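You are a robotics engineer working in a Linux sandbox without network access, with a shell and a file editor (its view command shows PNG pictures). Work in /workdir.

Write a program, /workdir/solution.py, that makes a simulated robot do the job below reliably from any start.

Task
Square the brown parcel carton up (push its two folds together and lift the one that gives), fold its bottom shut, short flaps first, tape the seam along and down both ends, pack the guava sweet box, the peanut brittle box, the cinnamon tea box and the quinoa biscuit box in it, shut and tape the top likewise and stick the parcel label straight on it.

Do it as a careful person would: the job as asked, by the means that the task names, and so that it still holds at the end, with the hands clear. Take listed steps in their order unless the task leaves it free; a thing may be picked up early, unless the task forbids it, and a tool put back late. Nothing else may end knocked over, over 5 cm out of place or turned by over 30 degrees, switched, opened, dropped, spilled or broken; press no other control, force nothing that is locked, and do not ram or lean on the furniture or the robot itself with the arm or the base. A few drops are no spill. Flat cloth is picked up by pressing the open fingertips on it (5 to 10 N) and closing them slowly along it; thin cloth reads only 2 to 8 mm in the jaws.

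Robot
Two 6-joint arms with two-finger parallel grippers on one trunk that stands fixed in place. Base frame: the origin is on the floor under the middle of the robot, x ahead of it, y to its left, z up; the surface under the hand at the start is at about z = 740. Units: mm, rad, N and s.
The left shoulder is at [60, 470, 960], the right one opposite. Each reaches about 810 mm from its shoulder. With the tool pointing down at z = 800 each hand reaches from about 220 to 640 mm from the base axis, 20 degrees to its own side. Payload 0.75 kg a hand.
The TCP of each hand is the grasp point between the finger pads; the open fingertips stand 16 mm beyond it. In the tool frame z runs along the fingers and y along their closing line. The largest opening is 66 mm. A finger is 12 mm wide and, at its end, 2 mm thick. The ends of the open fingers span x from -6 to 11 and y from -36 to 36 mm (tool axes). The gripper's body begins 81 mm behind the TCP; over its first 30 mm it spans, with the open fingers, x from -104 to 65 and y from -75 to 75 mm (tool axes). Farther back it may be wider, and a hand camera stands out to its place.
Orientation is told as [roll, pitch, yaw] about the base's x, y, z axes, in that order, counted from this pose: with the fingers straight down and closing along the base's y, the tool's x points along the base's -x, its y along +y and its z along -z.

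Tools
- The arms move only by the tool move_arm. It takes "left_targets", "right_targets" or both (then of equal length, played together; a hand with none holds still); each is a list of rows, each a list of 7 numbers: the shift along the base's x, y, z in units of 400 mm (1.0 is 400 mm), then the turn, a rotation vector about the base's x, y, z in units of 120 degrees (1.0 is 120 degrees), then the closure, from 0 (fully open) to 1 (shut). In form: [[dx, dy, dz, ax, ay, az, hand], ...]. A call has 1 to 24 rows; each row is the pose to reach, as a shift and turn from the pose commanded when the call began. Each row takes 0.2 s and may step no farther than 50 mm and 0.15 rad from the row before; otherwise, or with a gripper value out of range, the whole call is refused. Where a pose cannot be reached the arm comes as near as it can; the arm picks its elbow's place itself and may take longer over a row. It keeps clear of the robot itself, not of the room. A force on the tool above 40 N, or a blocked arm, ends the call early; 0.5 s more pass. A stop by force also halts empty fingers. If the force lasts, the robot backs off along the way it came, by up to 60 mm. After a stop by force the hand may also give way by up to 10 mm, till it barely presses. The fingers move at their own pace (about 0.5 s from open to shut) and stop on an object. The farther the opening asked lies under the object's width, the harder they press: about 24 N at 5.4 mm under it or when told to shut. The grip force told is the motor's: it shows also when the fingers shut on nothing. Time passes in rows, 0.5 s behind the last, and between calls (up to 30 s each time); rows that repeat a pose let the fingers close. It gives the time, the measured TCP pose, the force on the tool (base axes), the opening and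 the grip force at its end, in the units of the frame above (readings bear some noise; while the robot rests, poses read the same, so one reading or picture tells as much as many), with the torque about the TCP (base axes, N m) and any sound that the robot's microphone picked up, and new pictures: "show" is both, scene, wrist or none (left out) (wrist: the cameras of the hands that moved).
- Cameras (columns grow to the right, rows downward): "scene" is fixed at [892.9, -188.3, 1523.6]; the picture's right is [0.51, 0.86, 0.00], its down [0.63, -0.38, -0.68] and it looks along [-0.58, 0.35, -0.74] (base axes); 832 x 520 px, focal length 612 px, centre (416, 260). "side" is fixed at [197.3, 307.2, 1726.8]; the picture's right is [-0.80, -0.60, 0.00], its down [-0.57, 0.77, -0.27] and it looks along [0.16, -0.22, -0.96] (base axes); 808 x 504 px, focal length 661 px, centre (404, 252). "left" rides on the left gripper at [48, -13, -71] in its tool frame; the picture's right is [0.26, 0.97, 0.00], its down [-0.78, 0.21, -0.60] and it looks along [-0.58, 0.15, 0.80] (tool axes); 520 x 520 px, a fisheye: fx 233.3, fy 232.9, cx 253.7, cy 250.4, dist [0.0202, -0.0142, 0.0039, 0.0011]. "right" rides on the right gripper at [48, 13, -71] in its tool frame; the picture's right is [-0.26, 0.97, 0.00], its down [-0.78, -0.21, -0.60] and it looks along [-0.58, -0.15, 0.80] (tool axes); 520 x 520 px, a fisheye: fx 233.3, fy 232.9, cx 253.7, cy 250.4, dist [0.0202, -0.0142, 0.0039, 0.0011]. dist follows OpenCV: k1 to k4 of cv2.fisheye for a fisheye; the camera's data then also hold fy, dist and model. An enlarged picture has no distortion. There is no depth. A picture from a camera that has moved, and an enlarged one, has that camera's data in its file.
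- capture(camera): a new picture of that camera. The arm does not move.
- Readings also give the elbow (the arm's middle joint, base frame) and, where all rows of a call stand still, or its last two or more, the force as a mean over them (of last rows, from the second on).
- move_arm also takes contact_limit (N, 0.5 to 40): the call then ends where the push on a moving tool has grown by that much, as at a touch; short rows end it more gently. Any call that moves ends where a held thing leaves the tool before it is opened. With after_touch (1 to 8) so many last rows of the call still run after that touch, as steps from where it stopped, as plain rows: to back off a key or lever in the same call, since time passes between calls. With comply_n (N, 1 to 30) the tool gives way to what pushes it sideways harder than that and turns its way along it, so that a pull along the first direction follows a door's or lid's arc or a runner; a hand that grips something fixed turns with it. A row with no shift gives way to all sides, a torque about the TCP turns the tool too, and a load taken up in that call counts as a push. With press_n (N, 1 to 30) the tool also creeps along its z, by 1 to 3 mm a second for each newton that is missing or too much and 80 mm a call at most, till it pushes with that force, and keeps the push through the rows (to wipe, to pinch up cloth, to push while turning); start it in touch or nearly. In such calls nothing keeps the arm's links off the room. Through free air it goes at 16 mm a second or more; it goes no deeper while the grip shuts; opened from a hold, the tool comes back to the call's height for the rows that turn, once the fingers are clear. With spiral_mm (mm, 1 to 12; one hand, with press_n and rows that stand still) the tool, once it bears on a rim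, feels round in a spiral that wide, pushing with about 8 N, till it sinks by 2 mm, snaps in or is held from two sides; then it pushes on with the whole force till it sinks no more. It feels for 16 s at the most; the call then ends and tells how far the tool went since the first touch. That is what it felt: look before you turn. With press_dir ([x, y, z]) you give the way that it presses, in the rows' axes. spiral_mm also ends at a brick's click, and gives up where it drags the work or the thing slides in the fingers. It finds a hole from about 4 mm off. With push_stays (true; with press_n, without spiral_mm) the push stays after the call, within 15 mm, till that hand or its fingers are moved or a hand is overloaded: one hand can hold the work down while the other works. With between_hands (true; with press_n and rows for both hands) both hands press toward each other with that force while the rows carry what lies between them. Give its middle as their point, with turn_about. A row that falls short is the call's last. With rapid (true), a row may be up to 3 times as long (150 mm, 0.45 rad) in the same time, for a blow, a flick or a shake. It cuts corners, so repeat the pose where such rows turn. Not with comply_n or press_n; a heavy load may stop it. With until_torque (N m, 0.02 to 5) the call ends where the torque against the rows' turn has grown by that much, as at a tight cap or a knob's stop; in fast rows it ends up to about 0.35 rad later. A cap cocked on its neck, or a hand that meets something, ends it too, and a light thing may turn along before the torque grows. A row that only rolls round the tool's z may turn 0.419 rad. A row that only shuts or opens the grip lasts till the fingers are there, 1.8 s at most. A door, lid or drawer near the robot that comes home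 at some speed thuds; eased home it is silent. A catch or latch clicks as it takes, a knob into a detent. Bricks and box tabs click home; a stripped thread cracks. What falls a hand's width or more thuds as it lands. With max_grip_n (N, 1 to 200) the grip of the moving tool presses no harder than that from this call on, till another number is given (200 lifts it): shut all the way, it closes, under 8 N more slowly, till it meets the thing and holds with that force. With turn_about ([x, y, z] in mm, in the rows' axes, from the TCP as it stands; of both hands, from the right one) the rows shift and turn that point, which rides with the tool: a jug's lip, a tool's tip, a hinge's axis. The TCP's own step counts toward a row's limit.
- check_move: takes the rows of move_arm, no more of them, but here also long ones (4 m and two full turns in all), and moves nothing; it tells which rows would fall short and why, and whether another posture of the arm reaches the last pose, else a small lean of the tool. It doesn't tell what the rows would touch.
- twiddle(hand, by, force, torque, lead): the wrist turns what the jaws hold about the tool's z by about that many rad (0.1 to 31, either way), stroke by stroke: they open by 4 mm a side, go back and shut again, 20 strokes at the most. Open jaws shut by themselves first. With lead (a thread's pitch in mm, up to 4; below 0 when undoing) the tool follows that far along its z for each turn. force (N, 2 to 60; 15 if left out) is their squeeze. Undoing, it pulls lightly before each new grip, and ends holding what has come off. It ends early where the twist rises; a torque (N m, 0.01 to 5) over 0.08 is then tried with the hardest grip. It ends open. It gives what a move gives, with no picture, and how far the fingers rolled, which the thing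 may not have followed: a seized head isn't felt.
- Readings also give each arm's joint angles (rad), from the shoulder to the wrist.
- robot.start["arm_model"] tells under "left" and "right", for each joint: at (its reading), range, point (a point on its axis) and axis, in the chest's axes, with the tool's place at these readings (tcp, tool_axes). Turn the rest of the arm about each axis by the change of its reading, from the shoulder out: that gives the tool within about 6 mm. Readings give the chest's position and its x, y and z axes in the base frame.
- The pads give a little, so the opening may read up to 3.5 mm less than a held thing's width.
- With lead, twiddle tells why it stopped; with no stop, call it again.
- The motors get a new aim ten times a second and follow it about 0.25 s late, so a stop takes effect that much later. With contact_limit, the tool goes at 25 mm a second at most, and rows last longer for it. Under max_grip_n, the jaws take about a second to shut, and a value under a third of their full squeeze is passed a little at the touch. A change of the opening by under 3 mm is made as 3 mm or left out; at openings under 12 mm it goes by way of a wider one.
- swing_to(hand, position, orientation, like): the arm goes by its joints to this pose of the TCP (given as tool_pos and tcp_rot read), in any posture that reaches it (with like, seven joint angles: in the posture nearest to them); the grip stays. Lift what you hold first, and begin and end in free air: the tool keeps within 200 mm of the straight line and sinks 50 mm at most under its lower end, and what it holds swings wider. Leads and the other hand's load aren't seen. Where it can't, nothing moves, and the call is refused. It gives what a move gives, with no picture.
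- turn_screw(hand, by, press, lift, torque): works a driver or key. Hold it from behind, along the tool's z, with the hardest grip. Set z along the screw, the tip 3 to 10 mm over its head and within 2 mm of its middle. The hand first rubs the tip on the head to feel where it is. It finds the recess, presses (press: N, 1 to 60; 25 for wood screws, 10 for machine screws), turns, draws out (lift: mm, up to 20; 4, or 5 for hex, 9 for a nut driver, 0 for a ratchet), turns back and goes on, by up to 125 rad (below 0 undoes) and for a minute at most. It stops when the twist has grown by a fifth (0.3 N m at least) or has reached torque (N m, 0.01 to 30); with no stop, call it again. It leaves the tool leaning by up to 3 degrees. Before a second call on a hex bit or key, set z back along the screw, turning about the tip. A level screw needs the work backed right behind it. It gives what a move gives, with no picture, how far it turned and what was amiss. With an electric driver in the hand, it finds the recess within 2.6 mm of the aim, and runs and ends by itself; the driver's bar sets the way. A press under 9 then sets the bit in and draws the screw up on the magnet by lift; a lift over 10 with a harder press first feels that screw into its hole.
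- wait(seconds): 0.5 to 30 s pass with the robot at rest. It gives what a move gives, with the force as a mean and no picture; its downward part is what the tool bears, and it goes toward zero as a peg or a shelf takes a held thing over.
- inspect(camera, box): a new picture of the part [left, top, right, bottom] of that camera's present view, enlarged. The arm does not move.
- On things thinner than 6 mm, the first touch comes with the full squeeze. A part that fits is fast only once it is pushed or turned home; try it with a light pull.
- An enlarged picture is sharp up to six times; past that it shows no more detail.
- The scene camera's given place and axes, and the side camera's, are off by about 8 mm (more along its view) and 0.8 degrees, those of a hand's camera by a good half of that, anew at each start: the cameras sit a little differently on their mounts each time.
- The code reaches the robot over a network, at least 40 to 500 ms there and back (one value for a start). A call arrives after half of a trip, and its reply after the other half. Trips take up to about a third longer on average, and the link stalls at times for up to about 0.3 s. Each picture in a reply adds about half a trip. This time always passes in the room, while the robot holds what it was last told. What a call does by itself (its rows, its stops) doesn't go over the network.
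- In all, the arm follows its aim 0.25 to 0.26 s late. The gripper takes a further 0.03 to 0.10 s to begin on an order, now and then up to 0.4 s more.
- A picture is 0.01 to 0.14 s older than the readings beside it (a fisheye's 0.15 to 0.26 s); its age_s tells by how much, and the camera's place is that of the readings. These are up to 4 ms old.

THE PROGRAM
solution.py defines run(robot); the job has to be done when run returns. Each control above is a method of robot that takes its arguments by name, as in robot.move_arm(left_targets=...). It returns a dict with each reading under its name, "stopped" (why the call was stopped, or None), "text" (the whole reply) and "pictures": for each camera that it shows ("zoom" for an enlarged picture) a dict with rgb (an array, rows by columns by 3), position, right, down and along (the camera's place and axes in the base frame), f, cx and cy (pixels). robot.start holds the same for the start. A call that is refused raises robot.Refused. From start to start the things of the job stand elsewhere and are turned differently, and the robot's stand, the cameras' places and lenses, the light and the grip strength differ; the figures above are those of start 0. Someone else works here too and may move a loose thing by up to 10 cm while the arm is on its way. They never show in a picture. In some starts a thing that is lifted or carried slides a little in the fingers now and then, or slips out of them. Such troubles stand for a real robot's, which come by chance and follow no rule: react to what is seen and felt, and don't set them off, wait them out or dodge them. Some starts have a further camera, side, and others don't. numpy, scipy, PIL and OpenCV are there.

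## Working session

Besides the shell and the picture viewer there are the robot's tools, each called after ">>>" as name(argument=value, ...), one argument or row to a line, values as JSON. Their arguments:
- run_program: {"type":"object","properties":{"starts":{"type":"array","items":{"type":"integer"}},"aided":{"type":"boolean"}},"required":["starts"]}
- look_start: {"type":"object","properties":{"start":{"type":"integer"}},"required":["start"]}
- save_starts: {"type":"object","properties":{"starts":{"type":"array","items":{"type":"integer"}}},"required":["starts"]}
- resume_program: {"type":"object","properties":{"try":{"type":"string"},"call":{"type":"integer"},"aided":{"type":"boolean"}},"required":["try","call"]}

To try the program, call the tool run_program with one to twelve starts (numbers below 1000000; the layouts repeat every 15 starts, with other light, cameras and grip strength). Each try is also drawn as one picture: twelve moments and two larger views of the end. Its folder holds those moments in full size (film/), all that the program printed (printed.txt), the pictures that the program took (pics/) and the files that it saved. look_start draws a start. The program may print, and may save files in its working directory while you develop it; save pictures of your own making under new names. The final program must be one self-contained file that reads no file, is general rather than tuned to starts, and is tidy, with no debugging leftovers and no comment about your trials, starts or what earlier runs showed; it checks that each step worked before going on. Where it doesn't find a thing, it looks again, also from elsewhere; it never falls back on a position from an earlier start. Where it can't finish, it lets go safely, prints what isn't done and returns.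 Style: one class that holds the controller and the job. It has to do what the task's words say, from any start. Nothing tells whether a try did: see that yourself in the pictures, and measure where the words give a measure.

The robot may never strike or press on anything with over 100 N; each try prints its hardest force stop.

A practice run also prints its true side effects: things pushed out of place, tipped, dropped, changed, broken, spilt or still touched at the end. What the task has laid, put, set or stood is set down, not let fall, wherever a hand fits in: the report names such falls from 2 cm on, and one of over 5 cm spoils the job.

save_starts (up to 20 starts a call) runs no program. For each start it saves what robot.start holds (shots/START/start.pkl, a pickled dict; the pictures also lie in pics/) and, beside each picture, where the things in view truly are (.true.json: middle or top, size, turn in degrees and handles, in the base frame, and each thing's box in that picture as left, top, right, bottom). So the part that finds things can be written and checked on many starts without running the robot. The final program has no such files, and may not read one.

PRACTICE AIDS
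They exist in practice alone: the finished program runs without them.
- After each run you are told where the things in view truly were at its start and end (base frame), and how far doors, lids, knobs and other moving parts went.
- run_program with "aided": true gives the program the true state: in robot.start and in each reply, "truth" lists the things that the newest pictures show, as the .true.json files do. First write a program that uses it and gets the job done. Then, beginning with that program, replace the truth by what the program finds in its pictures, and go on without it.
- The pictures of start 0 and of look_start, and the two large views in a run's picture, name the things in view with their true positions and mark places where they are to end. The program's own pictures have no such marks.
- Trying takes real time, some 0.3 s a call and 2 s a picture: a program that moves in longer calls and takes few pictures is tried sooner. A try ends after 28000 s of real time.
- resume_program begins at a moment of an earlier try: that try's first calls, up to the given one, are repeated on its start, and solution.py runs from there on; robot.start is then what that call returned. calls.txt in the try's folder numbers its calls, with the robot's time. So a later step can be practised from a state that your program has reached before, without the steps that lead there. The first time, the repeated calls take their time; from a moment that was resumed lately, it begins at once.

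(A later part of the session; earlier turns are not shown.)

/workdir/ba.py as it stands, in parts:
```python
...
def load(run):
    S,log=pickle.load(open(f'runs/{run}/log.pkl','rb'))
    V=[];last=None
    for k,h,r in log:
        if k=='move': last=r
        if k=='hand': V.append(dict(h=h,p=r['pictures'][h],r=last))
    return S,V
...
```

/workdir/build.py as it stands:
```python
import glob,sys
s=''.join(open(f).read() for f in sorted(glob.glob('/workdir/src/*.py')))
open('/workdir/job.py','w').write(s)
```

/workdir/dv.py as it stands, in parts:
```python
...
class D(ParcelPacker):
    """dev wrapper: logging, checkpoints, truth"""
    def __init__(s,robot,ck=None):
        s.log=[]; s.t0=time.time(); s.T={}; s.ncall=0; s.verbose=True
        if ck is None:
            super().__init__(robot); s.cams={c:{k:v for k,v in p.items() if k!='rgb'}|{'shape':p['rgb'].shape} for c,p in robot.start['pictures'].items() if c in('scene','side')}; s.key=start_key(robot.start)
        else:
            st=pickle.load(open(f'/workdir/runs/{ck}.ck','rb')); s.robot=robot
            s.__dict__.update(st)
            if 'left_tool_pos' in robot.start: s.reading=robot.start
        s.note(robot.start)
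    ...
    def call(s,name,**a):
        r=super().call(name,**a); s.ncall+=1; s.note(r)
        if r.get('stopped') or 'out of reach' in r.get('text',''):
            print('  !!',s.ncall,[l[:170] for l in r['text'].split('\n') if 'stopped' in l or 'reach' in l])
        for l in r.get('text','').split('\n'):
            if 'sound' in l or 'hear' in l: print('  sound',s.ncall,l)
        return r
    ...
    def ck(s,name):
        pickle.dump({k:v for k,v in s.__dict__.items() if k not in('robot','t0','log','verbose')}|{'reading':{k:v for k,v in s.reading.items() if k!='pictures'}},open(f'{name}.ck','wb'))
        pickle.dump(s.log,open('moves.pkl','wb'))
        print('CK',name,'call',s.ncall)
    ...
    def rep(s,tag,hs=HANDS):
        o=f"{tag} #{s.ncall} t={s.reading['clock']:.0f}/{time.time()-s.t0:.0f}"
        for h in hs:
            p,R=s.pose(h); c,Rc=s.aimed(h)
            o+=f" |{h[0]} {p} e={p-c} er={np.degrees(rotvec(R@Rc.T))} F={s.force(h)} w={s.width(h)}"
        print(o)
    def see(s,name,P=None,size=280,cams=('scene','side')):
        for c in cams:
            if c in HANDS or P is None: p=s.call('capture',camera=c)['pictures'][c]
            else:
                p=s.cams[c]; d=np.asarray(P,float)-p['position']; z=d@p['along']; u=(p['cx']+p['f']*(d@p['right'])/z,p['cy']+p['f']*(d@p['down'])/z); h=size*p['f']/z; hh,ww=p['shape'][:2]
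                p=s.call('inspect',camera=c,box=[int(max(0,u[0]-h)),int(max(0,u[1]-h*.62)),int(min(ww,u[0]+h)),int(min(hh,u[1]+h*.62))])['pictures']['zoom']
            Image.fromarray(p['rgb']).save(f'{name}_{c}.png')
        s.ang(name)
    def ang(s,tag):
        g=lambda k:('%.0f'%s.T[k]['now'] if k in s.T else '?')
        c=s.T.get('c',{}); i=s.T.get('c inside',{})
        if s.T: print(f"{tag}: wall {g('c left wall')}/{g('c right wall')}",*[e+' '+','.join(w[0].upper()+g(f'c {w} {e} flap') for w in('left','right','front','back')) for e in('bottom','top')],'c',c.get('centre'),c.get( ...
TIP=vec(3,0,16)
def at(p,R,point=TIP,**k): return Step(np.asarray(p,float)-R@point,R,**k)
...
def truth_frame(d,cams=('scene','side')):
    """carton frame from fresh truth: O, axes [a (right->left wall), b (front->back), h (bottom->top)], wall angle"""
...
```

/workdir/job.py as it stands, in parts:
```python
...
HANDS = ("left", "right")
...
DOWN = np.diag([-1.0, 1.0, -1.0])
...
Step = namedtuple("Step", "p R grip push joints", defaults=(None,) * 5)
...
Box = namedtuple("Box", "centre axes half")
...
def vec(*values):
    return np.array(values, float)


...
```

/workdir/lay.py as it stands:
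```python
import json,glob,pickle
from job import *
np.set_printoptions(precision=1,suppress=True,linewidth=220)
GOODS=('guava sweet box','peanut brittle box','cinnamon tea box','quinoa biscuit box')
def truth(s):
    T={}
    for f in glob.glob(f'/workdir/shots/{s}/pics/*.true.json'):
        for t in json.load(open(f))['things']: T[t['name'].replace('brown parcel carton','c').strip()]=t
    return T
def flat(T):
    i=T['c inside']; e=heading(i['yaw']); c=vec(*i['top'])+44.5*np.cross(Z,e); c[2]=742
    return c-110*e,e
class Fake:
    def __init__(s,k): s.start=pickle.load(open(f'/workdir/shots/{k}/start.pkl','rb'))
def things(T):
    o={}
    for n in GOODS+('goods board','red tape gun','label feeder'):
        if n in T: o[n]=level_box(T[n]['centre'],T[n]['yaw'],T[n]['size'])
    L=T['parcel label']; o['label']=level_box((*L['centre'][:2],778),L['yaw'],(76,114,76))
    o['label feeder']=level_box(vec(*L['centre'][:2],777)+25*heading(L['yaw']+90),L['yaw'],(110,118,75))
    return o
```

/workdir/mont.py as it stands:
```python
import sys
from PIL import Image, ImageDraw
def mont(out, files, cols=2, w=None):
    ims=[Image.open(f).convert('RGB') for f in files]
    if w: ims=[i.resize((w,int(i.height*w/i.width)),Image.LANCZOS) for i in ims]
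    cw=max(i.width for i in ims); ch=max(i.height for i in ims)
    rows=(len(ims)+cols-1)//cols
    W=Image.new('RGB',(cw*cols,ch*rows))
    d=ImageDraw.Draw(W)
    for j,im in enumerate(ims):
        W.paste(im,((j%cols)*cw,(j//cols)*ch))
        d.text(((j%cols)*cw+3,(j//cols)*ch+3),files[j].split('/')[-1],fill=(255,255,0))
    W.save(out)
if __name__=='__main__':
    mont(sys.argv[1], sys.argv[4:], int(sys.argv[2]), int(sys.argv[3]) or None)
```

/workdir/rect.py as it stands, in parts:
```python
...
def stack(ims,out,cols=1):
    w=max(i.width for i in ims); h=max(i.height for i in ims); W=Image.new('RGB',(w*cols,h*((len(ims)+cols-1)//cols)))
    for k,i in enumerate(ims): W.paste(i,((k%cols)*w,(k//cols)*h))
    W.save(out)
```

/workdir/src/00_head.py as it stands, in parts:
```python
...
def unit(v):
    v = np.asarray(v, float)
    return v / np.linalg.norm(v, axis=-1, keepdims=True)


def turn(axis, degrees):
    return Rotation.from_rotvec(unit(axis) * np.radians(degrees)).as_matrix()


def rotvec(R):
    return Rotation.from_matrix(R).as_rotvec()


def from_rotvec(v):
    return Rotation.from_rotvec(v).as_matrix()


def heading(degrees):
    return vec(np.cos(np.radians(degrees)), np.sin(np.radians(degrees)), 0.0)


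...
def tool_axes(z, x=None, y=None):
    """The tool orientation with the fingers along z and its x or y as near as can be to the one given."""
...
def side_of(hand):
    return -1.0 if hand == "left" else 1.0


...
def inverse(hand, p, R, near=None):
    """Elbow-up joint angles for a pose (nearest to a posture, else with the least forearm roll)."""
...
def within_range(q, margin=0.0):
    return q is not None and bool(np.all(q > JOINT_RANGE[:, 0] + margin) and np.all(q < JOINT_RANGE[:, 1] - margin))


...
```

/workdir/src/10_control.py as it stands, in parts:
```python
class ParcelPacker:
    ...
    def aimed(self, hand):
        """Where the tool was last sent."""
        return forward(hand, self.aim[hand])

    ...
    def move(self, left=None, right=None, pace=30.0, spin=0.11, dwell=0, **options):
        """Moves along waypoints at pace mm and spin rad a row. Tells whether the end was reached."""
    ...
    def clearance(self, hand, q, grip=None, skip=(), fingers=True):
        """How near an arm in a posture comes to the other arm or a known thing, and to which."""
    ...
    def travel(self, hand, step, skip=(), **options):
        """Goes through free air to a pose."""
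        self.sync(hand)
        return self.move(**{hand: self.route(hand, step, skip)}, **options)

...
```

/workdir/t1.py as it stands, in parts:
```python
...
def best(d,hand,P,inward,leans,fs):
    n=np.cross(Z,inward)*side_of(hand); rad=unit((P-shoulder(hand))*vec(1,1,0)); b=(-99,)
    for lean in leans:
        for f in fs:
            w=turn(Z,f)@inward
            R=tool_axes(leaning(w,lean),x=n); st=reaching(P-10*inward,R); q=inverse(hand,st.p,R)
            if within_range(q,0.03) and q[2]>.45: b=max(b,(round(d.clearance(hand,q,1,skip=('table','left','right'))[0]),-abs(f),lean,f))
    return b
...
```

View /workdir/runs/018_start11/rel_scene.png

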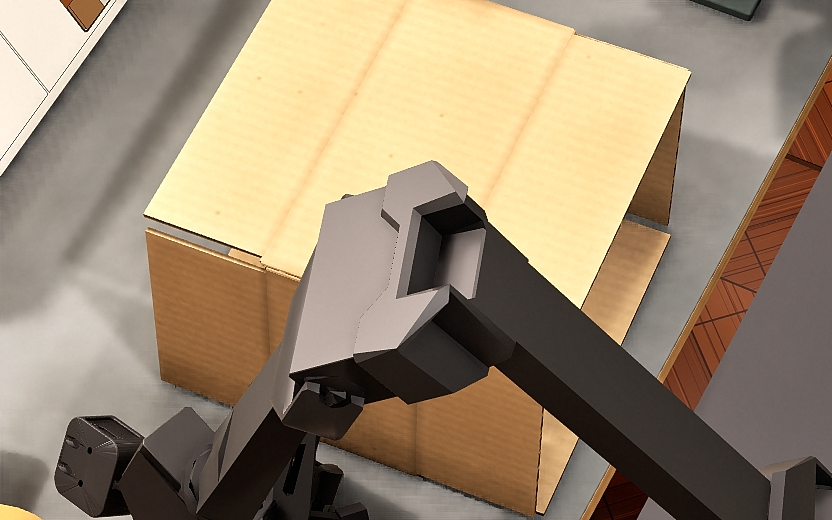

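```bash
cd /workdir && python3 - <<'E'
import re
s=open('dv.py').read()
s=s.replace("""            st=pickle.load(open(f'/workdir/runs/{ck}.ck','rb')); s.robot=robot
""","""            st=pickle.load(open(f'/workdir/runs/{ck}.ck','rb')); super().__init__(robot)
""")
open('dv.py','w').write(s)
E
python3 build.py; cat runs/020_start11/printed.txt | head -30; python3 - <<'E'
import sys; sys.path.insert(0,'/workdir')
from lay import *
d=ParcelPacker(Fake(11))
O=vec(379,296,819); a=heading(94); h=heading(4); b=Z
for depth in (35,45,55):
  for yaw in (0,20,40,-20,-40):
    for s in (1,-1):
        P=O+77*b-(126.5-depth)*h; z=turn(Z,yaw)@h; R=tool_axes(z,y=s*b)
        o=[]
        for back in (0,depth+10):
            q=inverse('left',P-(16+back)*z,R)
            o.append((within_range(q),d.clearance('left',q,0.4,skip=('right',)) if q is not None else None))
        print(depth,yaw,s,np.round(q,2),[(x[0],round(x[1][0])) for x in o])
E
```

```text
   frame [379.8 288.8 818.5] a 94.1 h [99.7  7.2 -0.1] wall 84.2 n 9 res 1.3
[ 1.4  0.5  2.3 -1.3  1.6  1.3]
  !! 74 ["left hand out of reach, approached as far as the arm can: row 7 (row 7: the arm would meet the robot's body; short by 5.0 mm and 0.0 rad)"]
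pinch #75 t=93/15 |l [221.8 234.4 912. ] e=[ 0.2 -1.  -0.6] er=[-1.   0.1 -0.2] F=[-0.6 -0.6 -2.6] w=0.0 |r [ 301.3 -150.3 1002.8] e=[ 1.3 -0.3  2.8] er=[ 0.1 -0.3 -0.1] F=[ 2.6  2.5 -0.8] w=0.0
pinch: wall 58/58 bottom L0,R-0,F0,B0 top L0,R-0,F0,B0 c [374.0, 295.0, 742.0] -83.0 0 in [329.0, 290.0, 818.0] -83.0
Traceback (most recent call last):
  File "solution.py", line 20, in run
    d.move([carry(O+25*Z,F)]+[carry(O*(1-f)+goal*f+Z*(25+75*np.sin(np.pi*f)**.7),from_rotvec(w*f)@F) for f in(.15,.3,.5,.7,.85,1)],pace=20,dwell=3)
    ~~~~~~^^^^^^^^^^^^^^^^^^^^^^^^^^^^^^^^^^^^^^^^^^^^^^^^^^^^^^^^^^^^^^^^^^^^^^^^^^^^^^^^^^^^^^^^^^^^^^^^^^^^^^^^^^^^^^^^^^^^^^^^^^^^^^^^^^^^^^^^^
  File "/workdir/job.py", line 285, in move
    rows = self.plan(paths, pace, spin)
  File "/workdir/job.py", line 264, in plan
    raise Trouble(f"the {h} hand cannot reach {np.round(step.p if step.p is not None else 0)}")
job.Trouble: the left hand cannot reach [ 524.  208. 1053.]
35 0 1 [ 1.7  0.5  2.6 -1.3  1.6  1.6] [(True, -7), (True, -9)]
35 0 -1 [ 1.7  0.5  2.6 -1.3  1.6 -1.6] [(True, -7), (True, -9)]
35 20 1 [ 1.6  0.6  2.3 -1.1  1.7  1.3] [(True, -1), (True, -9)]
35 20 -1 [ 1.6  0.6  2.3 -1.1  1.7 -1.8] [(True, -1), (True, -9)]
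35 40 1 [ 1.5  0.7  2.  -1.   1.9  1.2] [(True, 18), (True, -9)]
35 40 -1 [ 1.5  0.7  2.  -1.   1.9 -1.9] [(True, 18), (True, -9)]
35 -20 1 [ 1.8  0.6  2.9  1.5 -1.6 -1.2] [(True, -5), (True, -9)]
35 -20 -1 [ 1.8  0.6  2.9  1.5 -1.6  1.9] [(True, -5), (True, -9)]
35 -40 1 [ 1.   1.1  3.1  0.7 -2.5 -1. ] [(False, 9), (False, -9)]
35 -40 -1 [ 1.   1.1  3.1  0.7 -2.5  2.2] [(False, 9), (False, -9)]
45 0 1 [ 1.7  0.5  2.6 -1.3  1.6  1.6] [(True, 0), (True, -9)]
45 0 -1 [ 1.7  0.5  2.6 -1.3  1.6 -1.6] [(True, 0), (True, -9)]
45 20 1 [ 1.6  0.6  2.3 -1.1  1.7  1.3] [(True, 8), (True, -9)]
45 20 -1 [ 1.6  0.6  2.3 -1.1  1.7 -1.8] [(True, 8), (True, -9)]
45 40 1 [ 1.4  0.7  2.  -1.   1.9  1.2] [(True, 27), (True, -8)]
45 40 -1 [ 1.4  0.7  2.  -1.   1.9 -2. ] [(True, 27), (True, -8)]
45 -20 1 [ 1.8  0.6  2.9  1.5 -1.6 -1.2] [(True, 4), (True, -9)]
45 -20 -1 [ 1.8  0.6  2.9  1.5 -1.6  1.9] [(True, 4), (True, -9)]
45 -40 1 [ 0.8  1.2  3.1  0.5 -2.7 -1.2] [(False, 18), (False, -9)]
45 -40 -1 [ 0.8  1.2  3.1  0.5 -2.7  2. ] [(False, 18), (False, -9)]
55 0 1 [ 1.7  0.5  2.6 -1.3  1.6  1.6] [(True, 9), (True, -9)]
55 0 -1 [ 1.7  0.5  2.6 -1.3  1.6 -1.6] [(True, 9), (True, -9)]
55 20 1 [ 1.6  0.6  2.3 -1.1  1.7  1.3] [(True, 18), (True, -9)]
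55 20 -1 [ 1.6  0.6  2.3 -1.1  1.7 -1.8] [(True, 18), (True, -9)]
55 40 1 [ 1.4  0.7  2.  -1.   1.9  1.2] [(True, 29), (True, -6)]
55 40 -1 [ 1.4  0.7  2.  -1.   1.9 -2. ] [(True, 29), (True, -6)]
55 -20 1 [ 1.8  0.6  2.9  1.5 -1.6 -1.2] [(True, 13), (True, -9)]
55 -20 -1 [ 1.8  0.6  2.9  1.5 -1.6  2. ] [(True, 13), (True, -9)]
55 -40 1 [ 0.6  1.2  3.1 -0.1 -2.7 -1.6] [(False, 28), (False, -9)]
55 -40 -1 [ 0.6  1.2  3.1 -0.1 -2.7  1.5] [(False, 28), (False, -9)]
```

```bash
cd /workdir && cat > solution.py <<'E'
import sys; sys.path.insert(0,'/workdir')
from dv import *
def show(d,k,P):
    d.rep(k,['left']); d.see(k,P,230,cams=['scene'])
def run(robot):
    d=D(robot,ck='018_start11/end')
    d.move(Step(d.aimed('left')[0]+vec(0,40,150)),Step(d.aimed('right')[0]+vec(-40,-100,60)))
    d.move(right=Step(vec(300,-150,1000),DOWN,joints=True))
    O,F,th=truth_frame(d); a,b,h=F.T
    d.things['carton']=Box(O,F,vec(122,80,127))
    P=O+(75*np.sin(np.radians(th))+2)*b-75*np.cos(np.radians(th))*a-(126.5-55)*h
    z=turn(Z,25)@h
    R=tool_axes(z,y=b)
    d.travel('left',at(P-75*z+22*Z,R,grip=0))
    d.move([at(P-30*z+22*Z,R),at(P,R)],pace=15,dwell=2); d.move(Step(grip=1),dwell=4); show(d,'pinch',O)
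    d.ck('pinch')
    p0,R0=d.aimed('left')
    def carry(O2,F2):
        M=F2@F.T; return Step(O2+M@(p0-O),M@R0)
    G=np.stack([Y,X,Z*-1],1); G[:,1]=np.cross(G[:,2],G[:,0]); goal=vec(420,280,866.5)
    w=rotvec(G@F.T)
    d.move(carry(O+25*Z,F),pace=10,dwell=3); show(d,'lift',O)
    d.move([carry(O*(1-f)+goal*f+Z*(25+50*np.sin(np.pi*f)**.7),from_rotvec(w*f)@F) for f in(.15,.3,.5,.7,.85,.999)],pace=20,dwell=3)
    show(d,'hang',goal); truth_frame(d)
    d.move(carry(goal-2*Z,G),pace=5,dwell=3); show(d,'set',goal)
    d.move(Step(grip=0.6),dwell=3); d.move(Step(d.aimed('left')[0]-90*d.aimed('left')[1][:,2])); 
    O,F,th=truth_frame(d); show(d,'free',goal); d.ck('stand')
    a=unit(F[:,0]*vec(1,1,0)); b=np.cross(a,Z)   # a: to the left, b: away from the robot
    for s in (1,-1):
        H=O*vec(1,1,0)+s*112*a+913.5*Z; inw=-s*a
        R=tool_axes(-Z,x=-b)
        def pt(phi,r,off=4): return H+(r*np.cos(np.radians(phi))+off*np.sin(np.radians(phi)))*Z+(r*np.sin(np.radians(phi))-off*np.cos(np.radians(phi)))*inw+10*b
        d.move([at(pt(0,110,25),R,grip=1),at(pt(0,68,14),R)],pace=25,dwell=1)
        d.move([at(pt(p,r),R) for p,r in((5,64),(20,58),(35,54),(50,50),(70,47),(90,45))],pace=6,dwell=1); show(d,f'f{s}_90',goal)
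        d.move([at(pt(p,r,2),R) for p,r in((105,45),(120,45),(135,45),(142,45))],pace=6,dwell=2); show(d,f'f{s}_135',goal)
        d.move([at(pt(90,45),R),at(pt(90,45)+90*Z,R)],pace=15,dwell=1); O,F,th=truth_frame(d); show(d,f'f{s}_free',goal)
        a=unit(F[:,0]*vec(1,1,0)); b=np.cross(a,Z)
    d.ck('short')
E
```

```text
(no output)
```

>>> resume_program(
  try="018_start11",
  call=68,
  aided=true,
)

```text
start 11: the program crashed; ended at 132 s after 31 calls; force stops 0; side effects: none; picture: runs/021_start11/film.png
truly, at the start (base frame, mm): brown parcel carton middle [372.0, 294.0, 742.0], turned -88.0 degrees; guava sweet box middle [328.0, -54.0, 768.0], turned -89.0 degrees; brown parcel carton inside top [328.0, 292.0, 818.0], turned -88.0 degrees; peanut brittle box middle [331.0, -166.0, 766.0], turned -89.0 degrees; cinnamon tea box middle [414.0, -52.0, 769.0], turned -89.0 degrees; quinoa biscuit box middle [417.0, -164.0, 767.0], turned -89.0 degrees; parcel label middle [533.0, -31.0, 815.0], turned -110.0 degrees; brown parcel carton left top flap middle [456.0, 332.0, 748.0], turned to 0.0 degrees (shut 90.0, open 0.0); brown parcel carton left wall middle [371.0, 329.0, 748.0], turned to 2.0 degrees (shut 90.0, open 0.0); brown parcel carton front top flap middle [461.0, 297.0, 742.0], turned to 0.0 degrees (shut 90.0, open 0.0); goods board middle [373.0, -109.0, 744.0], turned -89.0 degrees; brown parcel carton left bottom flap middle [286.0, 326.0, 748.0], turned to 0.0 degrees (shut 90.0, open 0.0); brown parcel carton back bottom flap middle [289.0, 141.0, 751.0], turned to 0.0 degrees (shut 90.0, open 0.0); brown parcel carton front bottom flap middle [283.0, 291.0, 742.0], turned to 0.0 degrees (shut 90.0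, open 0.0); brown parcel carton back wall middle [378.0, 144.0, 751.0], turned to 178.0 degrees (shut 90.0, open 0.0); brown parcel carton back top flap middle [466.0, 147.0, 751.0], turned to 0.0 degrees (shut 90.0, open 0.0)
truly, at the end (base frame, mm): brown parcel carton middle [344.0, 217.0, 866.0], turned -88.0 degrees; guava sweet box middle [328.0, -54.0, 768.0], turned -89.0 degrees; brown parcel carton inside top [421.0, 220.0, 911.0], turned -88.0 degrees; peanut brittle box middle [331.0, -166.0, 766.0], turned -89.0 degrees; cinnamon tea box middle [414.0, -52.0, 769.0], turned -89.0 degrees; quinoa biscuit box middle [417.0, -164.0, 767.0], turned -89.0 degrees; parcel label middle [533.0, -31.0, 815.0], turned -110.0 degrees; brown parcel carton left bottom flap middle [417.0, 324.0, 951.0], turned to 0.3 degrees (shut 90.0, open 0.0); brown parcel carton left wall middle [417.0, 324.0, 866.0], turned to 83.6 degrees (shut 90.0, open 0.0); brown parcel carton back bottom flap middle [497.0, 207.0, 955.0], turned to 0.5 degrees (shut 90.0, open 0.0); brown parcel carton front bottom flap middle [344.0, 217.0, 955.0], turned to 0.0 degrees (shut 90.0, open 0.0); brown parcel carton back wall middle [498.0, 207.0, 866.0], turned to 96.4 degrees (shut 90.0, open 0.0); brown parcel carton left top flap middle [417.0, 324.0, 782.0], turned to 0.0 degrees (shut 90.0, open 0.0); brown parcel carton right bottom flap middle [425.0, 100.0, 951.0], turned to -0.0 degrees (shut 90.0, open 0.0); goods board middle [373.0, -109.0, 744.0], turned -89.0 degrees; brown parcel carton back top flap middle [497.0, 207.0, 778.0], turned to 1.3 degrees (shut 90.0, open 0.0)
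truly, parts that move: brown parcel carton left top flap turns from 90 (shut) to 0 (open) degrees: 0 at the start, 0 to 0 on the way, 0 at the end; brown parcel carton left wall turns from 90 (shut) to 0 (open) degrees: 2 at the start, 2 to 84.2 on the way, 83.6 at the end; brown parcel carton front top flap turns from 90 (shut) to 0 (open) degrees: 0 at the start, -4.3 to 0.2 on the way, -4.3 at the end; brown parcel carton left bottom flap turns from 90 (shut) to 0 (open) degrees: 0 at the start, 0 to 4.5 on the way, 0.3 at the end; brown parcel carton back bottom flap turns from 90 (shut) to 0 (open) degrees: 0 at the start, -1.7 to 2.3 on the way, 0.5 at the end; brown parcel carton front bottom flap turns from 90 (shut) to 0 (open) degrees: 0 at the start, 0 to 0 on the way, 0 at the end; brown parcel carton back wall turns from 90 (shut) to 0 (open) degrees: 178 at the start, 95.8 to 178 on the way, 96.4 at the end; brown parcel carton back top flap turns from 90 (shut) to 0 (open) degrees: 0 at the start, 0 to 5 on the way, 1.3 at the end
] er=[-0.   0.5 -0. ] F=[ 0.7 -4.2 -4.4] w=2.5
lift: wall 84/84 bottom L0,R-0,F0,B1 top L0,R-0,F0,B0 c [374.0, 296.0, 763.0] -86.0 2 in [335.0, 293.0, 818.0] -86.0
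hang #80 t=105/31 |l [496.4 262.6 974.3] e=[-0.  -0.3 -2.9] er=[0.2 0.2 0.2] F=[-7.7  6.2 -4.4] w=2.5
hang: wall 84/84 bottom L0,R-0,F0,B-2 top L0,R-0,F0,B0 c [347.0, 289.0, 883.0] -89.0 88 in [422.0, 289.0, 931.0] -89.0
   frame [423.6 282.2 885.9] a 91.1 h [  3.7   1.5 -99.9] wall 83.9 n 10 res 1.7
set #84 t=109/39 |l [499.2 263.7 951.8] e=[2.6 0.8 2.5] er=[-0.  -0.1  0.1] F=[ 4.  -2.7 12.1] w=2.5
set: wall 84/84 bottom L0,R-0,F0,B0 top L0,R-0,F0,B0 c [347.0, 290.0, 867.0] -89.0 90 in [424.0, 291.0, 911.0] -89.0
   frame [422.5 283.  866.2] a 90.9 h [   0.    -0.1 -100. ] wall 83.6 n 10 res 1.1
free #89 t=114/45 |l [ 496.3  224.8 1027.5] e=[-0.3 -0.1 -3.3] er=[ 0.2  0.4 -0. ] F=[-8.1  7.  -3.4] w=26.6
free: wall 84/84 bottom L0,R-0,F0,B0 top L0,R-0,F0,B0 c [346.0, 290.0, 866.0] -89.0 90 in [423.0, 291.0, 911.0] -89.0
CK stand call 90
f1_90 #92 t=124/55 |l [434.8 350.8 933.1] e=[ 0.4  0.6 -0.4] er=[-0.  -0.2  0.2] F=[1.1 0.6 2.9] w=0.0
f1_90: wall 84/84 bottom L2,R-0,F0,B0 top L0,R-0,F0,B0 c [344.0, 219.0, 866.0] -88.0 90 in [421.0, 222.0, 911.0] -88.0
f1_135 #94 t=127/60 |l [446.5 362.9 916.5] e=[12.4 -3.  21.2] er=[-1.5 -3.4 -0.1] F=[ 4.2  0.2 36.1] w=0.0
f1_135: wall 84/84 bottom L4,R-0,F0,B0 top L0,R-0,F-4,B5 c [351.0, 228.0, 874.0] -88.0 90 in [428.0, 234.0, 917.0] -88.0
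   frame [421.1 212.1 866.2] a 92.3 h [   0.1    0.1 -100. ] wall 83.6 n 9 res 1.3
f1_free #98 t=130/66 |l [ 433.3  350.2 1024. ] e=[-1.1  0.   0.5] er=[-0.   0.1  0. ] F=[-0.4  0.2 -3.6] w=0.0
f1_free: wall 84/84 bottom L0,R-0,F0,B0 top L0,R-0,F-4,B1 c [344.0, 217.0, 866.0] -88.0 90 in [421.0, 220.0, 911.0] -88.0
Traceback (most recent call last):
  File "solution.py", line 33, in run
    d.move([at(pt(0,110,25),R,grip=1),at(pt(0,68,14),R)],pace=25,dwell=1)
    ~~~~~~^^^^^^^^^^^^^^^^^^^^^^^^^^^^^^^^^^^^^^^^^^^^^^^^^^^^^^^^^^^^^^^
  File "/workdir/job.py", line 311, in move
    rows = self.plan(paths, pace, spin)
  File "/workdir/job.py", line 290, in plan
    raise Trouble(f"the {h} hand cannot reach {np.round(step.p if step.p is not None else 0)}")
job.Trouble: the left hand cannot reach [ 440.   76. 1040.]
```

```bash
cd /workdir
cat >> dv.py <<'E'
FLAPS={'left':(1,0),'right':(-1,0),'far':(0,1),'near':(0,-1)}
class Rim:
    """upper end of the standing carton: C centre at long hinge height"""
    def __init__(s,O,F,th=90):
        s.C=O+50.5*Z; s.a=unit(F[:,0]*vec(1,1,0)); s.a=s.a*np.sign(s.a[1]); s.b=np.cross(s.a,Z); s.ang={k:0. for k in FLAPS}
    def hinge(s,k):
        i,j=FLAPS[k]; out=i*s.a+j*s.b
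        return s.C+112*i*s.a+77*j*s.b-3.5*abs(i)*Z,out,np.cross(Z,out)
    def on(s,k,phi,r,off=2,along=0):
        H,out,t=s.hinge(k); c,n=np.cos(np.radians(phi)),np.sin(np.radians(phi))
        return H+r*(c*Z-n*out)+off*(n*Z+c*out)+along*t
    def normal(s,k,phi):
        H,out,t=s.hinge(k); return np.sin(np.radians(phi))*Z+np.cos(np.radians(phi))*out
    def boxes(s,**ang):
        o={}
        for k,(i,j) in FLAPS.items():
            H,out,t=s.hinge(k); w=75 if i else 112; phi=ang.get(k,s.ang[k]); n=s.normal(k,phi)
            o['w_'+k]=Box(H-90*Z,np.stack([t,out,Z],1),vec(w+2,2,90))
            o['f_'+k]=Box(s.on(k,phi,38,0),np.stack([t,n,np.cross(t,n)],1),vec(w-2,2,38))
        return o
def choose(d,hand,pts,worlds,grip=1,leans=range(0,61,10),ok=lambda R:True,spot=TIP,cap=10,pref=None):
    """one orientation for a list of tip points; worlds: extra boxes at each"""
    base=dict(d.things); best=[]
    for lean in leans:
        for way in (range(0,360,30) if lean else [0]):
            for roll in range(0,360,30):
                R=turn(np.cross(heading(way),Z),lean)@turn(Z,roll)@DOWN
                if not ok(R): continue
                q=None; sc=99
                for p,w in zip(pts,worlds):
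                    q=inverse(hand,p-R@spot,R,q)
                    if not within_range(q,.05) or q[2]<.45 or abs(q[4])<.25: sc=-99; break
                    d.things={**base,**w}; sc=min(sc,d.clearance(hand,q,grip,skip=HANDS,fingers=False)[0])
                    if sc<-5: break
                best.append((min(sc,cap)-lean/20-abs(q[5] if q is not None else 0)*.3-(pref(R) if pref else 0),sc,lean,way,roll))
    d.things=base; b=max(best); print('   choose',hand,np.round(b,1))
    return turn(np.cross(heading(b[3]),Z),b[2])@turn(Z,b[4])@DOWN
E
cat > solution.py <<'E'
import sys; sys.path.insert(0,'/workdir')
from dv import *
def show(d,k,P):
    d.rep(k); d.see(k,P,200,cams=['scene'])
def run(robot):
    d=D(robot,ck='021_start11/stand'); d.things.pop('carton')
    O,F,th=truth_frame(d); r=Rim(O,F); d.things.update(r.boxes())
    O2=O-85*r.a; r2=Rim(O2,F)
    arc=((0,64),(10,62),(20,58),(35,54),(50,50),(70,47),(90,45))
    Rs={}
    for h in HANDS:
        sub=arc[::3]
        Rs[h]=choose(d,h,[r2.on(h,p,x,4) for p,x in sub],[r2.boxes(left=p,right=p) for p,x in sub],ok=lambda R:R[:,2]@r2.hinge(h)[1]<-.3)
    for k in r.boxes(): d.things.pop(k)
    d.things['carton']=Box(O,F,vec(122,80,127))
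    d.travel('left',at(r.on('left',0,64,30),Rs['left'],grip=1))
    d.travel('right',at(r2.on('right',0,64,10),Rs['right'],grip=1))
    d.things.pop('carton')
    d.move(at(r2.on('left',0,64,4),Rs['left']),at(r2.on('right',0,64,4),Rs['right']),pace=8,dwell=2); show(d,'a0',r2.C); d.ck('a0')
    for p,x in arc[1:]:
        d.move(*(at(r2.on(h,p,x,4),Rs[h],push=-2*r2.normal(h,p)) for h in HANDS),pace=6,dwell=2); show(d,f'a{p}',r2.C)
    d.ck('a90')
    d.move(*([at(r2.on(h,50,50,4),Rs[h],push=0*Z),at(r2.on(h,30,80,30),Rs[h])] for h in HANDS),pace=10,dwell=2); show(d,'rel',r2.C); truth_frame(d)
    d.ck('rel')
E
```

```text
(no output)
```

>>> resume_program(
  try="021_start11",
  call=90,
  aided=true,
)

```text
start 11: the program ran to its end; ended at 146 s after 22 calls; force stops 0; side effects: none; picture: runs/022_start11/film.png
truly, at the start (base frame, mm): brown parcel carton middle [372.0, 294.0, 742.0], turned -88.0 degrees; guava sweet box middle [328.0, -54.0, 768.0], turned -89.0 degrees; brown parcel carton inside top [328.0, 292.0, 818.0], turned -88.0 degrees; peanut brittle box middle [331.0, -166.0, 766.0], turned -89.0 degrees; cinnamon tea box middle [414.0, -52.0, 769.0], turned -89.0 degrees; quinoa biscuit box middle [417.0, -164.0, 767.0], turned -89.0 degrees; parcel label middle [533.0, -31.0, 815.0], turned -110.0 degrees; brown parcel carton left top flap middle [456.0, 332.0, 748.0], turned to 0.0 degrees (shut 90.0, open 0.0); brown parcel carton left wall middle [371.0, 329.0, 748.0], turned to 2.0 degrees (shut 90.0, open 0.0); brown parcel carton front top flap middle [461.0, 297.0, 742.0], turned to 0.0 degrees (shut 90.0, open 0.0); goods board middle [373.0, -109.0, 744.0], turned -89.0 degrees; brown parcel carton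 left bottom flap middle [286.0, 326.0, 748.0], turned to 0.0 degrees (shut 90.0, open 0.0); brown parcel carton back bottom flap middle [289.0, 141.0, 751.0], turned to 0.0 degrees (shut 90.0, open 0.0); brown parcel carton front bottom flap middle [283.0, 291.0, 742.0], turned to 0.0 degrees (shut 90.0, open 0.0); brown parcel carton back wall middle [378.0, 144.0, 751.0], turned to 178.0 degrees (shut 90.0, open 0.0); brown parcel carton back top flap middle [466.0, 147.0, 751.0], turned to 0.0 degrees (shut 90.0, open 0.0)
truly, at the end (base frame, mm): brown parcel carton middle [350.0, 203.0, 866.0], turned -89.0 degrees; guava sweet box middle [328.0, -54.0, 768.0], turned -89.0 degrees; brown parcel carton inside top [426.0, 205.0, 911.0], turned -89.0 degrees; peanut brittle box middle [331.0, -166.0, 766.0], turned -89.0 degrees; cinnamon tea box middle [414.0, -52.0, 769.0], turned -89.0 degrees; quinoa biscuit box middle [417.0, -164.0, 767.0], turned -89.0 degrees; parcel label middle [533.0, -31.0, 815.0], turned -110.0 degrees; brown parcel carton left bottom flap middle [423.0, 285.0, 939.0], turned to 47.0 degrees (shut 90.0, open 0.0); brown parcel carton right bottom flap middle [430.0, 120.0, 936.0], turned to 52.8 degrees (shut 90.0, open 0.0); brown parcel carton front bottom flap middle [349.0, 203.0, 955.0], turned to -1.5 degrees (shut 90.0, open 0.0); brown parcel carton right wall middle [429.0, 89.0, 866.0], turned to 86.9 degrees (shut 90.0, open 0.0); brown parcel carton back bottom flap middle [504.0, 199.0, 955.0], turned to -1.5 degrees (shut 90.0, open 0.0); brown parcel carton left wall middle [424.0, 313.0, 866.0], turned to 86.9 degrees (shut 90.0, open 0.0); brown parcel carton back wall middle [503.0, 199.0, 866.0], turned to 93.1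 degrees (shut 90.0, open 0.0); brown parcel carton right top flap middle [429.0, 89.0, 782.0], turned to -0.0 degrees (shut 90.0, open 0.0); brown parcel carton left top flap middle [424.0, 313.0, 782.0], turned to 0.0 degrees (shut 90.0, open 0.0)
truly, parts that move: brown parcel carton left top flap turns from 90 (shut) to 0 (open) degrees: 0 at the start, 0 to 0 on the way, 0 at the end; brown parcel carton left wall turns from 90 (shut) to 0 (open) degrees: 2 at the start, 2 to 87.4 on the way, 86.9 at the end; brown parcel carton front top flap turns from 90 (shut) to 0 (open) degrees: 0 at the start, 0 to 0.2 on the way, 0.2 at the end; brown parcel carton left bottom flap turns from 90 (shut) to 0 (open) degrees: 0 at the start, 0 to 89.9 on the way, 47 at the end; brown parcel carton back bottom flap turns from 90 (shut) to 0 (open) degrees: 0 at the start, -2.8 to 2.3 on the way, -1.5 at the end; brown parcel carton front bottom flap turns from 90 (shut) to 0 (open) degrees: 0 at the start, -5.5 to 0 on the way, -1.5 at the end; brown parcel carton back wall turns from 90 (shut) to 0 (open) degrees: 178 at the start, 92.6 to 178 on the way, 93.1 at the end; brown parcel carton back top flap turns from 90 (shut) to 0 (open) degrees: 0 at the start, 0 to 0.3 on the way, 0.3 at the end
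r [428.3  68.8 982.5] e=[ 1.1 -0.9 -5.3] er=[-0.3  0.1 -0.3] F=[-6.9 -7.3 -1.8] w=0.0
a0: wall 84/84 bottom L1,R-0,F0,B0 top L0,R-0,F0,B0 c [350.0, 208.0, 866.0] -88.0 90 in [427.0, 210.0, 911.0] -88.0
CK a0 call 96
a10 #97 t=130/19 |l [427.3 310.8 988.8] e=[ 2.2  2.1 -1.2] er=[0.2 0.1 0.4] F=[-2.9  4.3  0.6] w=0.0 |r [428.8  79.  979.5] e=[ 1.7 -1.6 -6.1] er=[-0.6  0.3 -0.1] F=[ -7.4 -10.5  -1.1] w=0.0
a10: wall 84/84 bottom L8,R8,F0,B0 top L0,R-0,F0,B0 c [351.0, 206.0, 867.0] -88.0 90 in [428.0, 208.0, 911.0] -88.0
a20 #99 t=132/23 |l [429.2 304.9 984.8] e=[3.9 5.5 0.6] er=[ 0.2 -0.2  0.8] F=[-0.5  5.3  4.3] w=0.0 |r [433.7  84.6 974.1] e=[ 6.8 -5.3 -5.6] er=[-0.5  0.2 -0.5] F=[ -7.  -11.9  -0.3] w=0.0
a20: wall 84/84 bottom L15,R14,F0,B0 top L0,R-0,F0,B0 c [353.0, 206.0, 866.0] -88.0 90 in [430.0, 209.0, 911.0] -88.0
a35 #101 t=134/29 |l [429.3 294.8 975.4] e=[3.8 7.  0.6] er=[ 0.2 -0.6  1. ] F=[1.3 4.2 7.1] w=0.0 |r [439.2  91.7 965.7] e=[12.5 -9.7 -4.7] er=[-0.7 -0.1 -1.1] F=[ -6.2 -13.4   1. ] w=0.0
a35: wall 84/84 bottom L29,R25,F-1,B-0 top L0,R-0,F0,B0 c [353.0, 206.0, 866.0] -88.0 90 in [430.0, 209.0, 911.0] -88.0
a50 #103 t=137/34 |l [428.6 282.4 966.3] e=[3.  2.6 2.8] er=[-0.2 -0.7  0.7] F=[0.4 2.8 9.3] w=0.0 |r [439.9 101.2 960.2] e=[13.3 -8.3  1.2] er=[-0.  -0.3 -1.4] F=[ -4.5 -10.9   4.3] w=0.0
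a50: wall 84/84 bottom L46,R38,F-3,B-2 top L0,R-0,F0,B0 c [353.0, 206.0, 866.0] -88.0 90 in [430.0, 209.0, 911.0] -88.0
a70 #105 t=139/38 |l [429.1 273.4 952.2] e=[3.4 0.7 4.1] er=[-0.5 -0.5  0.9] F=[ 0.9  1.3 11.5] w=0.0 |r [439.3 111.5 950.9] e=[12.8 -5.   7.3] er=[ 0.9 -0.9 -1.3] F=[-2.2 -6.2  9.3] w=0.0
a70: wall 85/85 bottom L66,R55,F-6,B-3 top L0,R-0,F0,B0 c [353.0, 205.0, 866.0] -88.0 90 in [429.0, 208.0, 911.0] -88.0
a90 #107 t=141/43 |l [426.4 268.6 932.4] e=[ 0.6 -1.8  0.2] er=[-0.2 -0.2 -0. ] F=[ 2.3 -2.1  6. ] w=0.0 |r [423.5 121.1 922.7] e=[-3.   2.4 -5.1] er=[ 0.  -0.1  0.3] F=[-4.7 -3.8  4.8] w=0.0
a90: wall 87/87 bottom L90,R100,F-2,B-2 top L0,R-0,F0,B0 c [347.0, 204.0, 866.0] -89.0 90 in [424.0, 205.0, 911.0] -89.0
CK a90 call 108
rel #109 t=145/48 |l [ 425.   301.8 1012.4] e=[-0.2  0.4 -0.1] er=[0.1 0.1 0.1] F=[-0.1 -0.2 -2.7] w=0.0 |r [ 426.3   87.1 1005.7] e=[-0.6 -0.7 -2.4] er=[-0.7  0.1 -0. ] F=[-0.7 -1.3 -2.1] w=0.0
rel: wall 87/87 bottom L47,R53,F-2,B-2 top L0,R-0,F0,B0 c [350.0, 203.0, 866.0] -89.0 90 in [426.0, 205.0, 911.0] -89.0
   frame [426.5 201.  866.3] a 91.4 h [   0.    0. -100.] wall 86.9 n 10 res 1.6
CK rel call 112
```

```bash
cd /workdir/runs/022_start11 && head -8 printed.txt; python3 ../../mont.py ../../v/a.png 2 620 a0_scene.png a50_scene.png a90_scene.png rel_scene.png
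```

```text
   frame [422.5 283.  866.2] a 90.9 h [   0.    -0.1 -100. ] wall 83.6 n 10 res 1.1
   choose left [  8.9  12.2  20.  270.    0. ]
   choose right [  7.4  15.4  40.   90.  300. ]
a0 #95 t=128/15 |l [426.2 320.3 991.3] e=[ 1.2  0.9 -0.9] er=[ 0.1 -0.   0.5] F=[-4.4  2.3 -1.2] w=0.0 |r [428.3  68.8 982.5] e=[ 1.1 -0.9 -5.3] er=[-0.3  0.1 -0.3] F=[-6.9 -7.3 -1.8] w=0.0
a0: wall 84/84 bottom L1,R-0,F0,B0 top L0,R-0,F0,B0 c [350.0, 208.0, 866.0] -88.0 90 in [427.0, 210.0, 911.0] -88.0
CK a0 call 96
a10 #97 t=130/19 |l [427.3 310.8 988.8] e=[ 2.2  2.1 -1.2] er=[0.2 0.1 0.4] F=[-2.9  4.3  0.6] w=0.0 |r [428.8  79.  979.5] e=[ 1.7 -1.6 -6.1] er=[-0.6  0.3 -0.1] F=[ -7.4 -10.5  -1.1] w=0.0
a10: wall 84/84 bottom L8,R8,F0,B0 top L0,R-0,F0,B0 c [351.0, 206.0, 867.0] -88.0 90 in [428.0, 208.0, 911.0] -88.0
```

View /workdir/v/a.png

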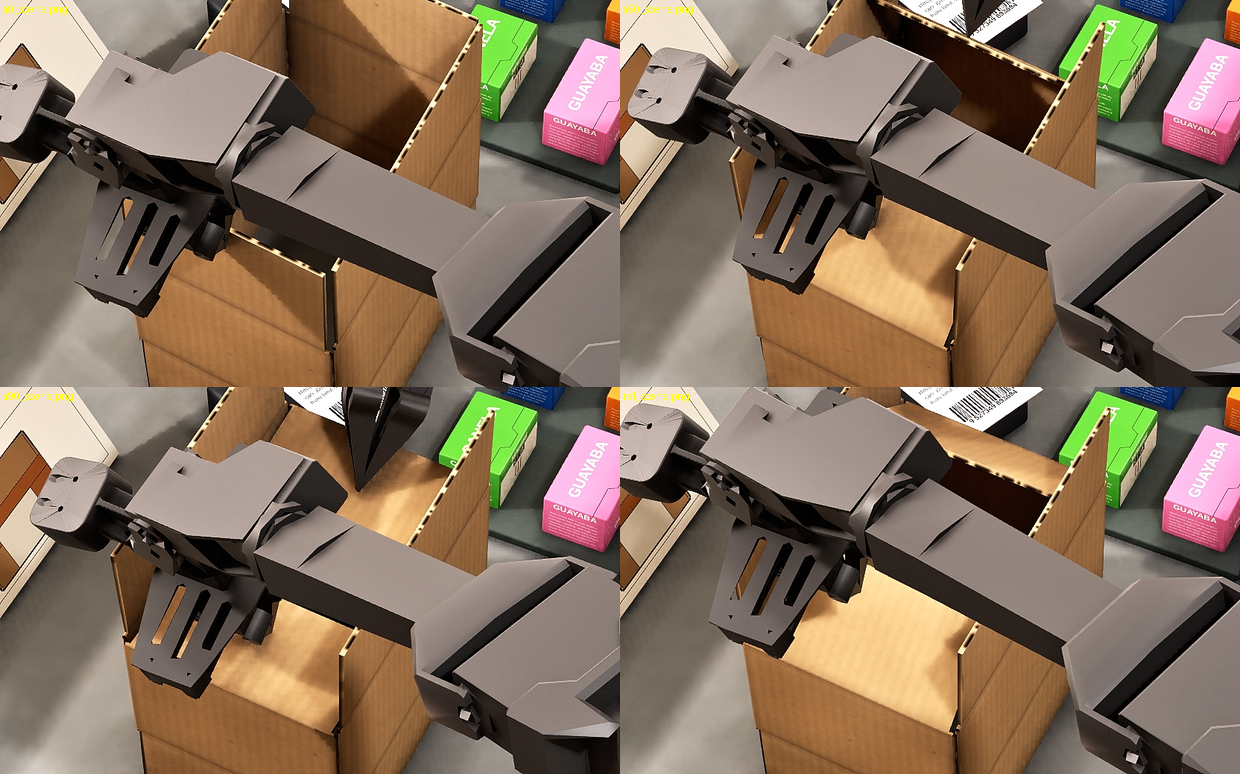

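```bash
cd /workdir
cat > solution.py <<'E'
import sys; sys.path.insert(0,'/workdir')
from dv import *
def show(d,k,P):
    d.rep(k); d.see(k,P,200,cams=['scene'])
def run(robot):
    d=D(robot,ck='022_start11/rel')
    d.move(right=Step(d.aimed('right')[0]+vec(-60,-140,30)))
    for k in HANDS:
        O,F,th=truth_frame(d); r=Rim(O,F); r.ang.update(left=47,right=53)
        arc=((45,56),(70,50),(90,46),(110,44),(125,44),(137,44))
        R=choose(d,'left',[r.on(k,p,x,3) for p,x in arc[::2]+arc[-1:]],[r.boxes(**{k:p}) for p,x in arc[::2]+arc[-1:]],leans=(0,10,20))
        d.things.update(r.boxes()); d.travel('left',at(r.on(k,45,56,3)+50*Z,R)); [d.things.pop(n) for n in r.boxes()]
        d.move([at(r.on(k,45,56,3)+8*Z,R)]+[at(r.on(k,p,x,2),R,push=-3*Z) for p,x in arc],pace=8,dwell=2); show(d,k+'135',r.C)
        d.move([at(r.on(k,p,44,2),R,push=0*Z) for p in (115,90)]+[at(r.on(k,90,44,2)+100*Z,R)],pace=15,dwell=1); show(d,k+'free',r.C)
    O,F,th=truth_frame(d); r=Rim(O,F); r.ang.update(left=90,right=90); d.ck('short')
    arc=((0,64),(10,62),(20,58),(35,54),(50,52),(70,50),(90,50))
    job={'left':('far',25),'right':('near',45)}; Rs={}
    for h,(k,al) in job.items():
        sub=arc[::3]
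        Rs[h]=choose(d,h,[r.on(k,p,x,4,al) for p,x in sub],[r.boxes(far=p,near=p) for p,x in sub],ok=lambda R:R[:,2]@r.hinge(k)[1]<-.15 and R[:,2]@r.a*side_of(h)>.3)
    d.things.update(r.boxes())
    for h,(k,al) in job.items(): d.travel(h,at(r.on(k,0,64,14,al),Rs[h],grip=1))
    for p,x in arc:
        d.move(*(at(r.on(k,p,x,4,al),Rs[h],push=-2*r.normal(k,p)) for h,(k,al) in job.items()),pace=6,dwell=2); show(d,f'a{p}',r.C)
        print('   gap',d.clearance('left',d.aim['left'],skip=list(d.things)))
    d.ck('a90')
    d.call('wait',seconds=20)
    d.move(*([at(r.on(k,50,52,4,al),Rs[h],push=0*Z),at(r.on(k,30,80,30,al),Rs[h])] for h,(k,al) in job.items()),pace=10,dwell=2); show(d,'rel',r.C); truth_frame(d)
    d.ck('rel')
E
```

```text
(no output)
```

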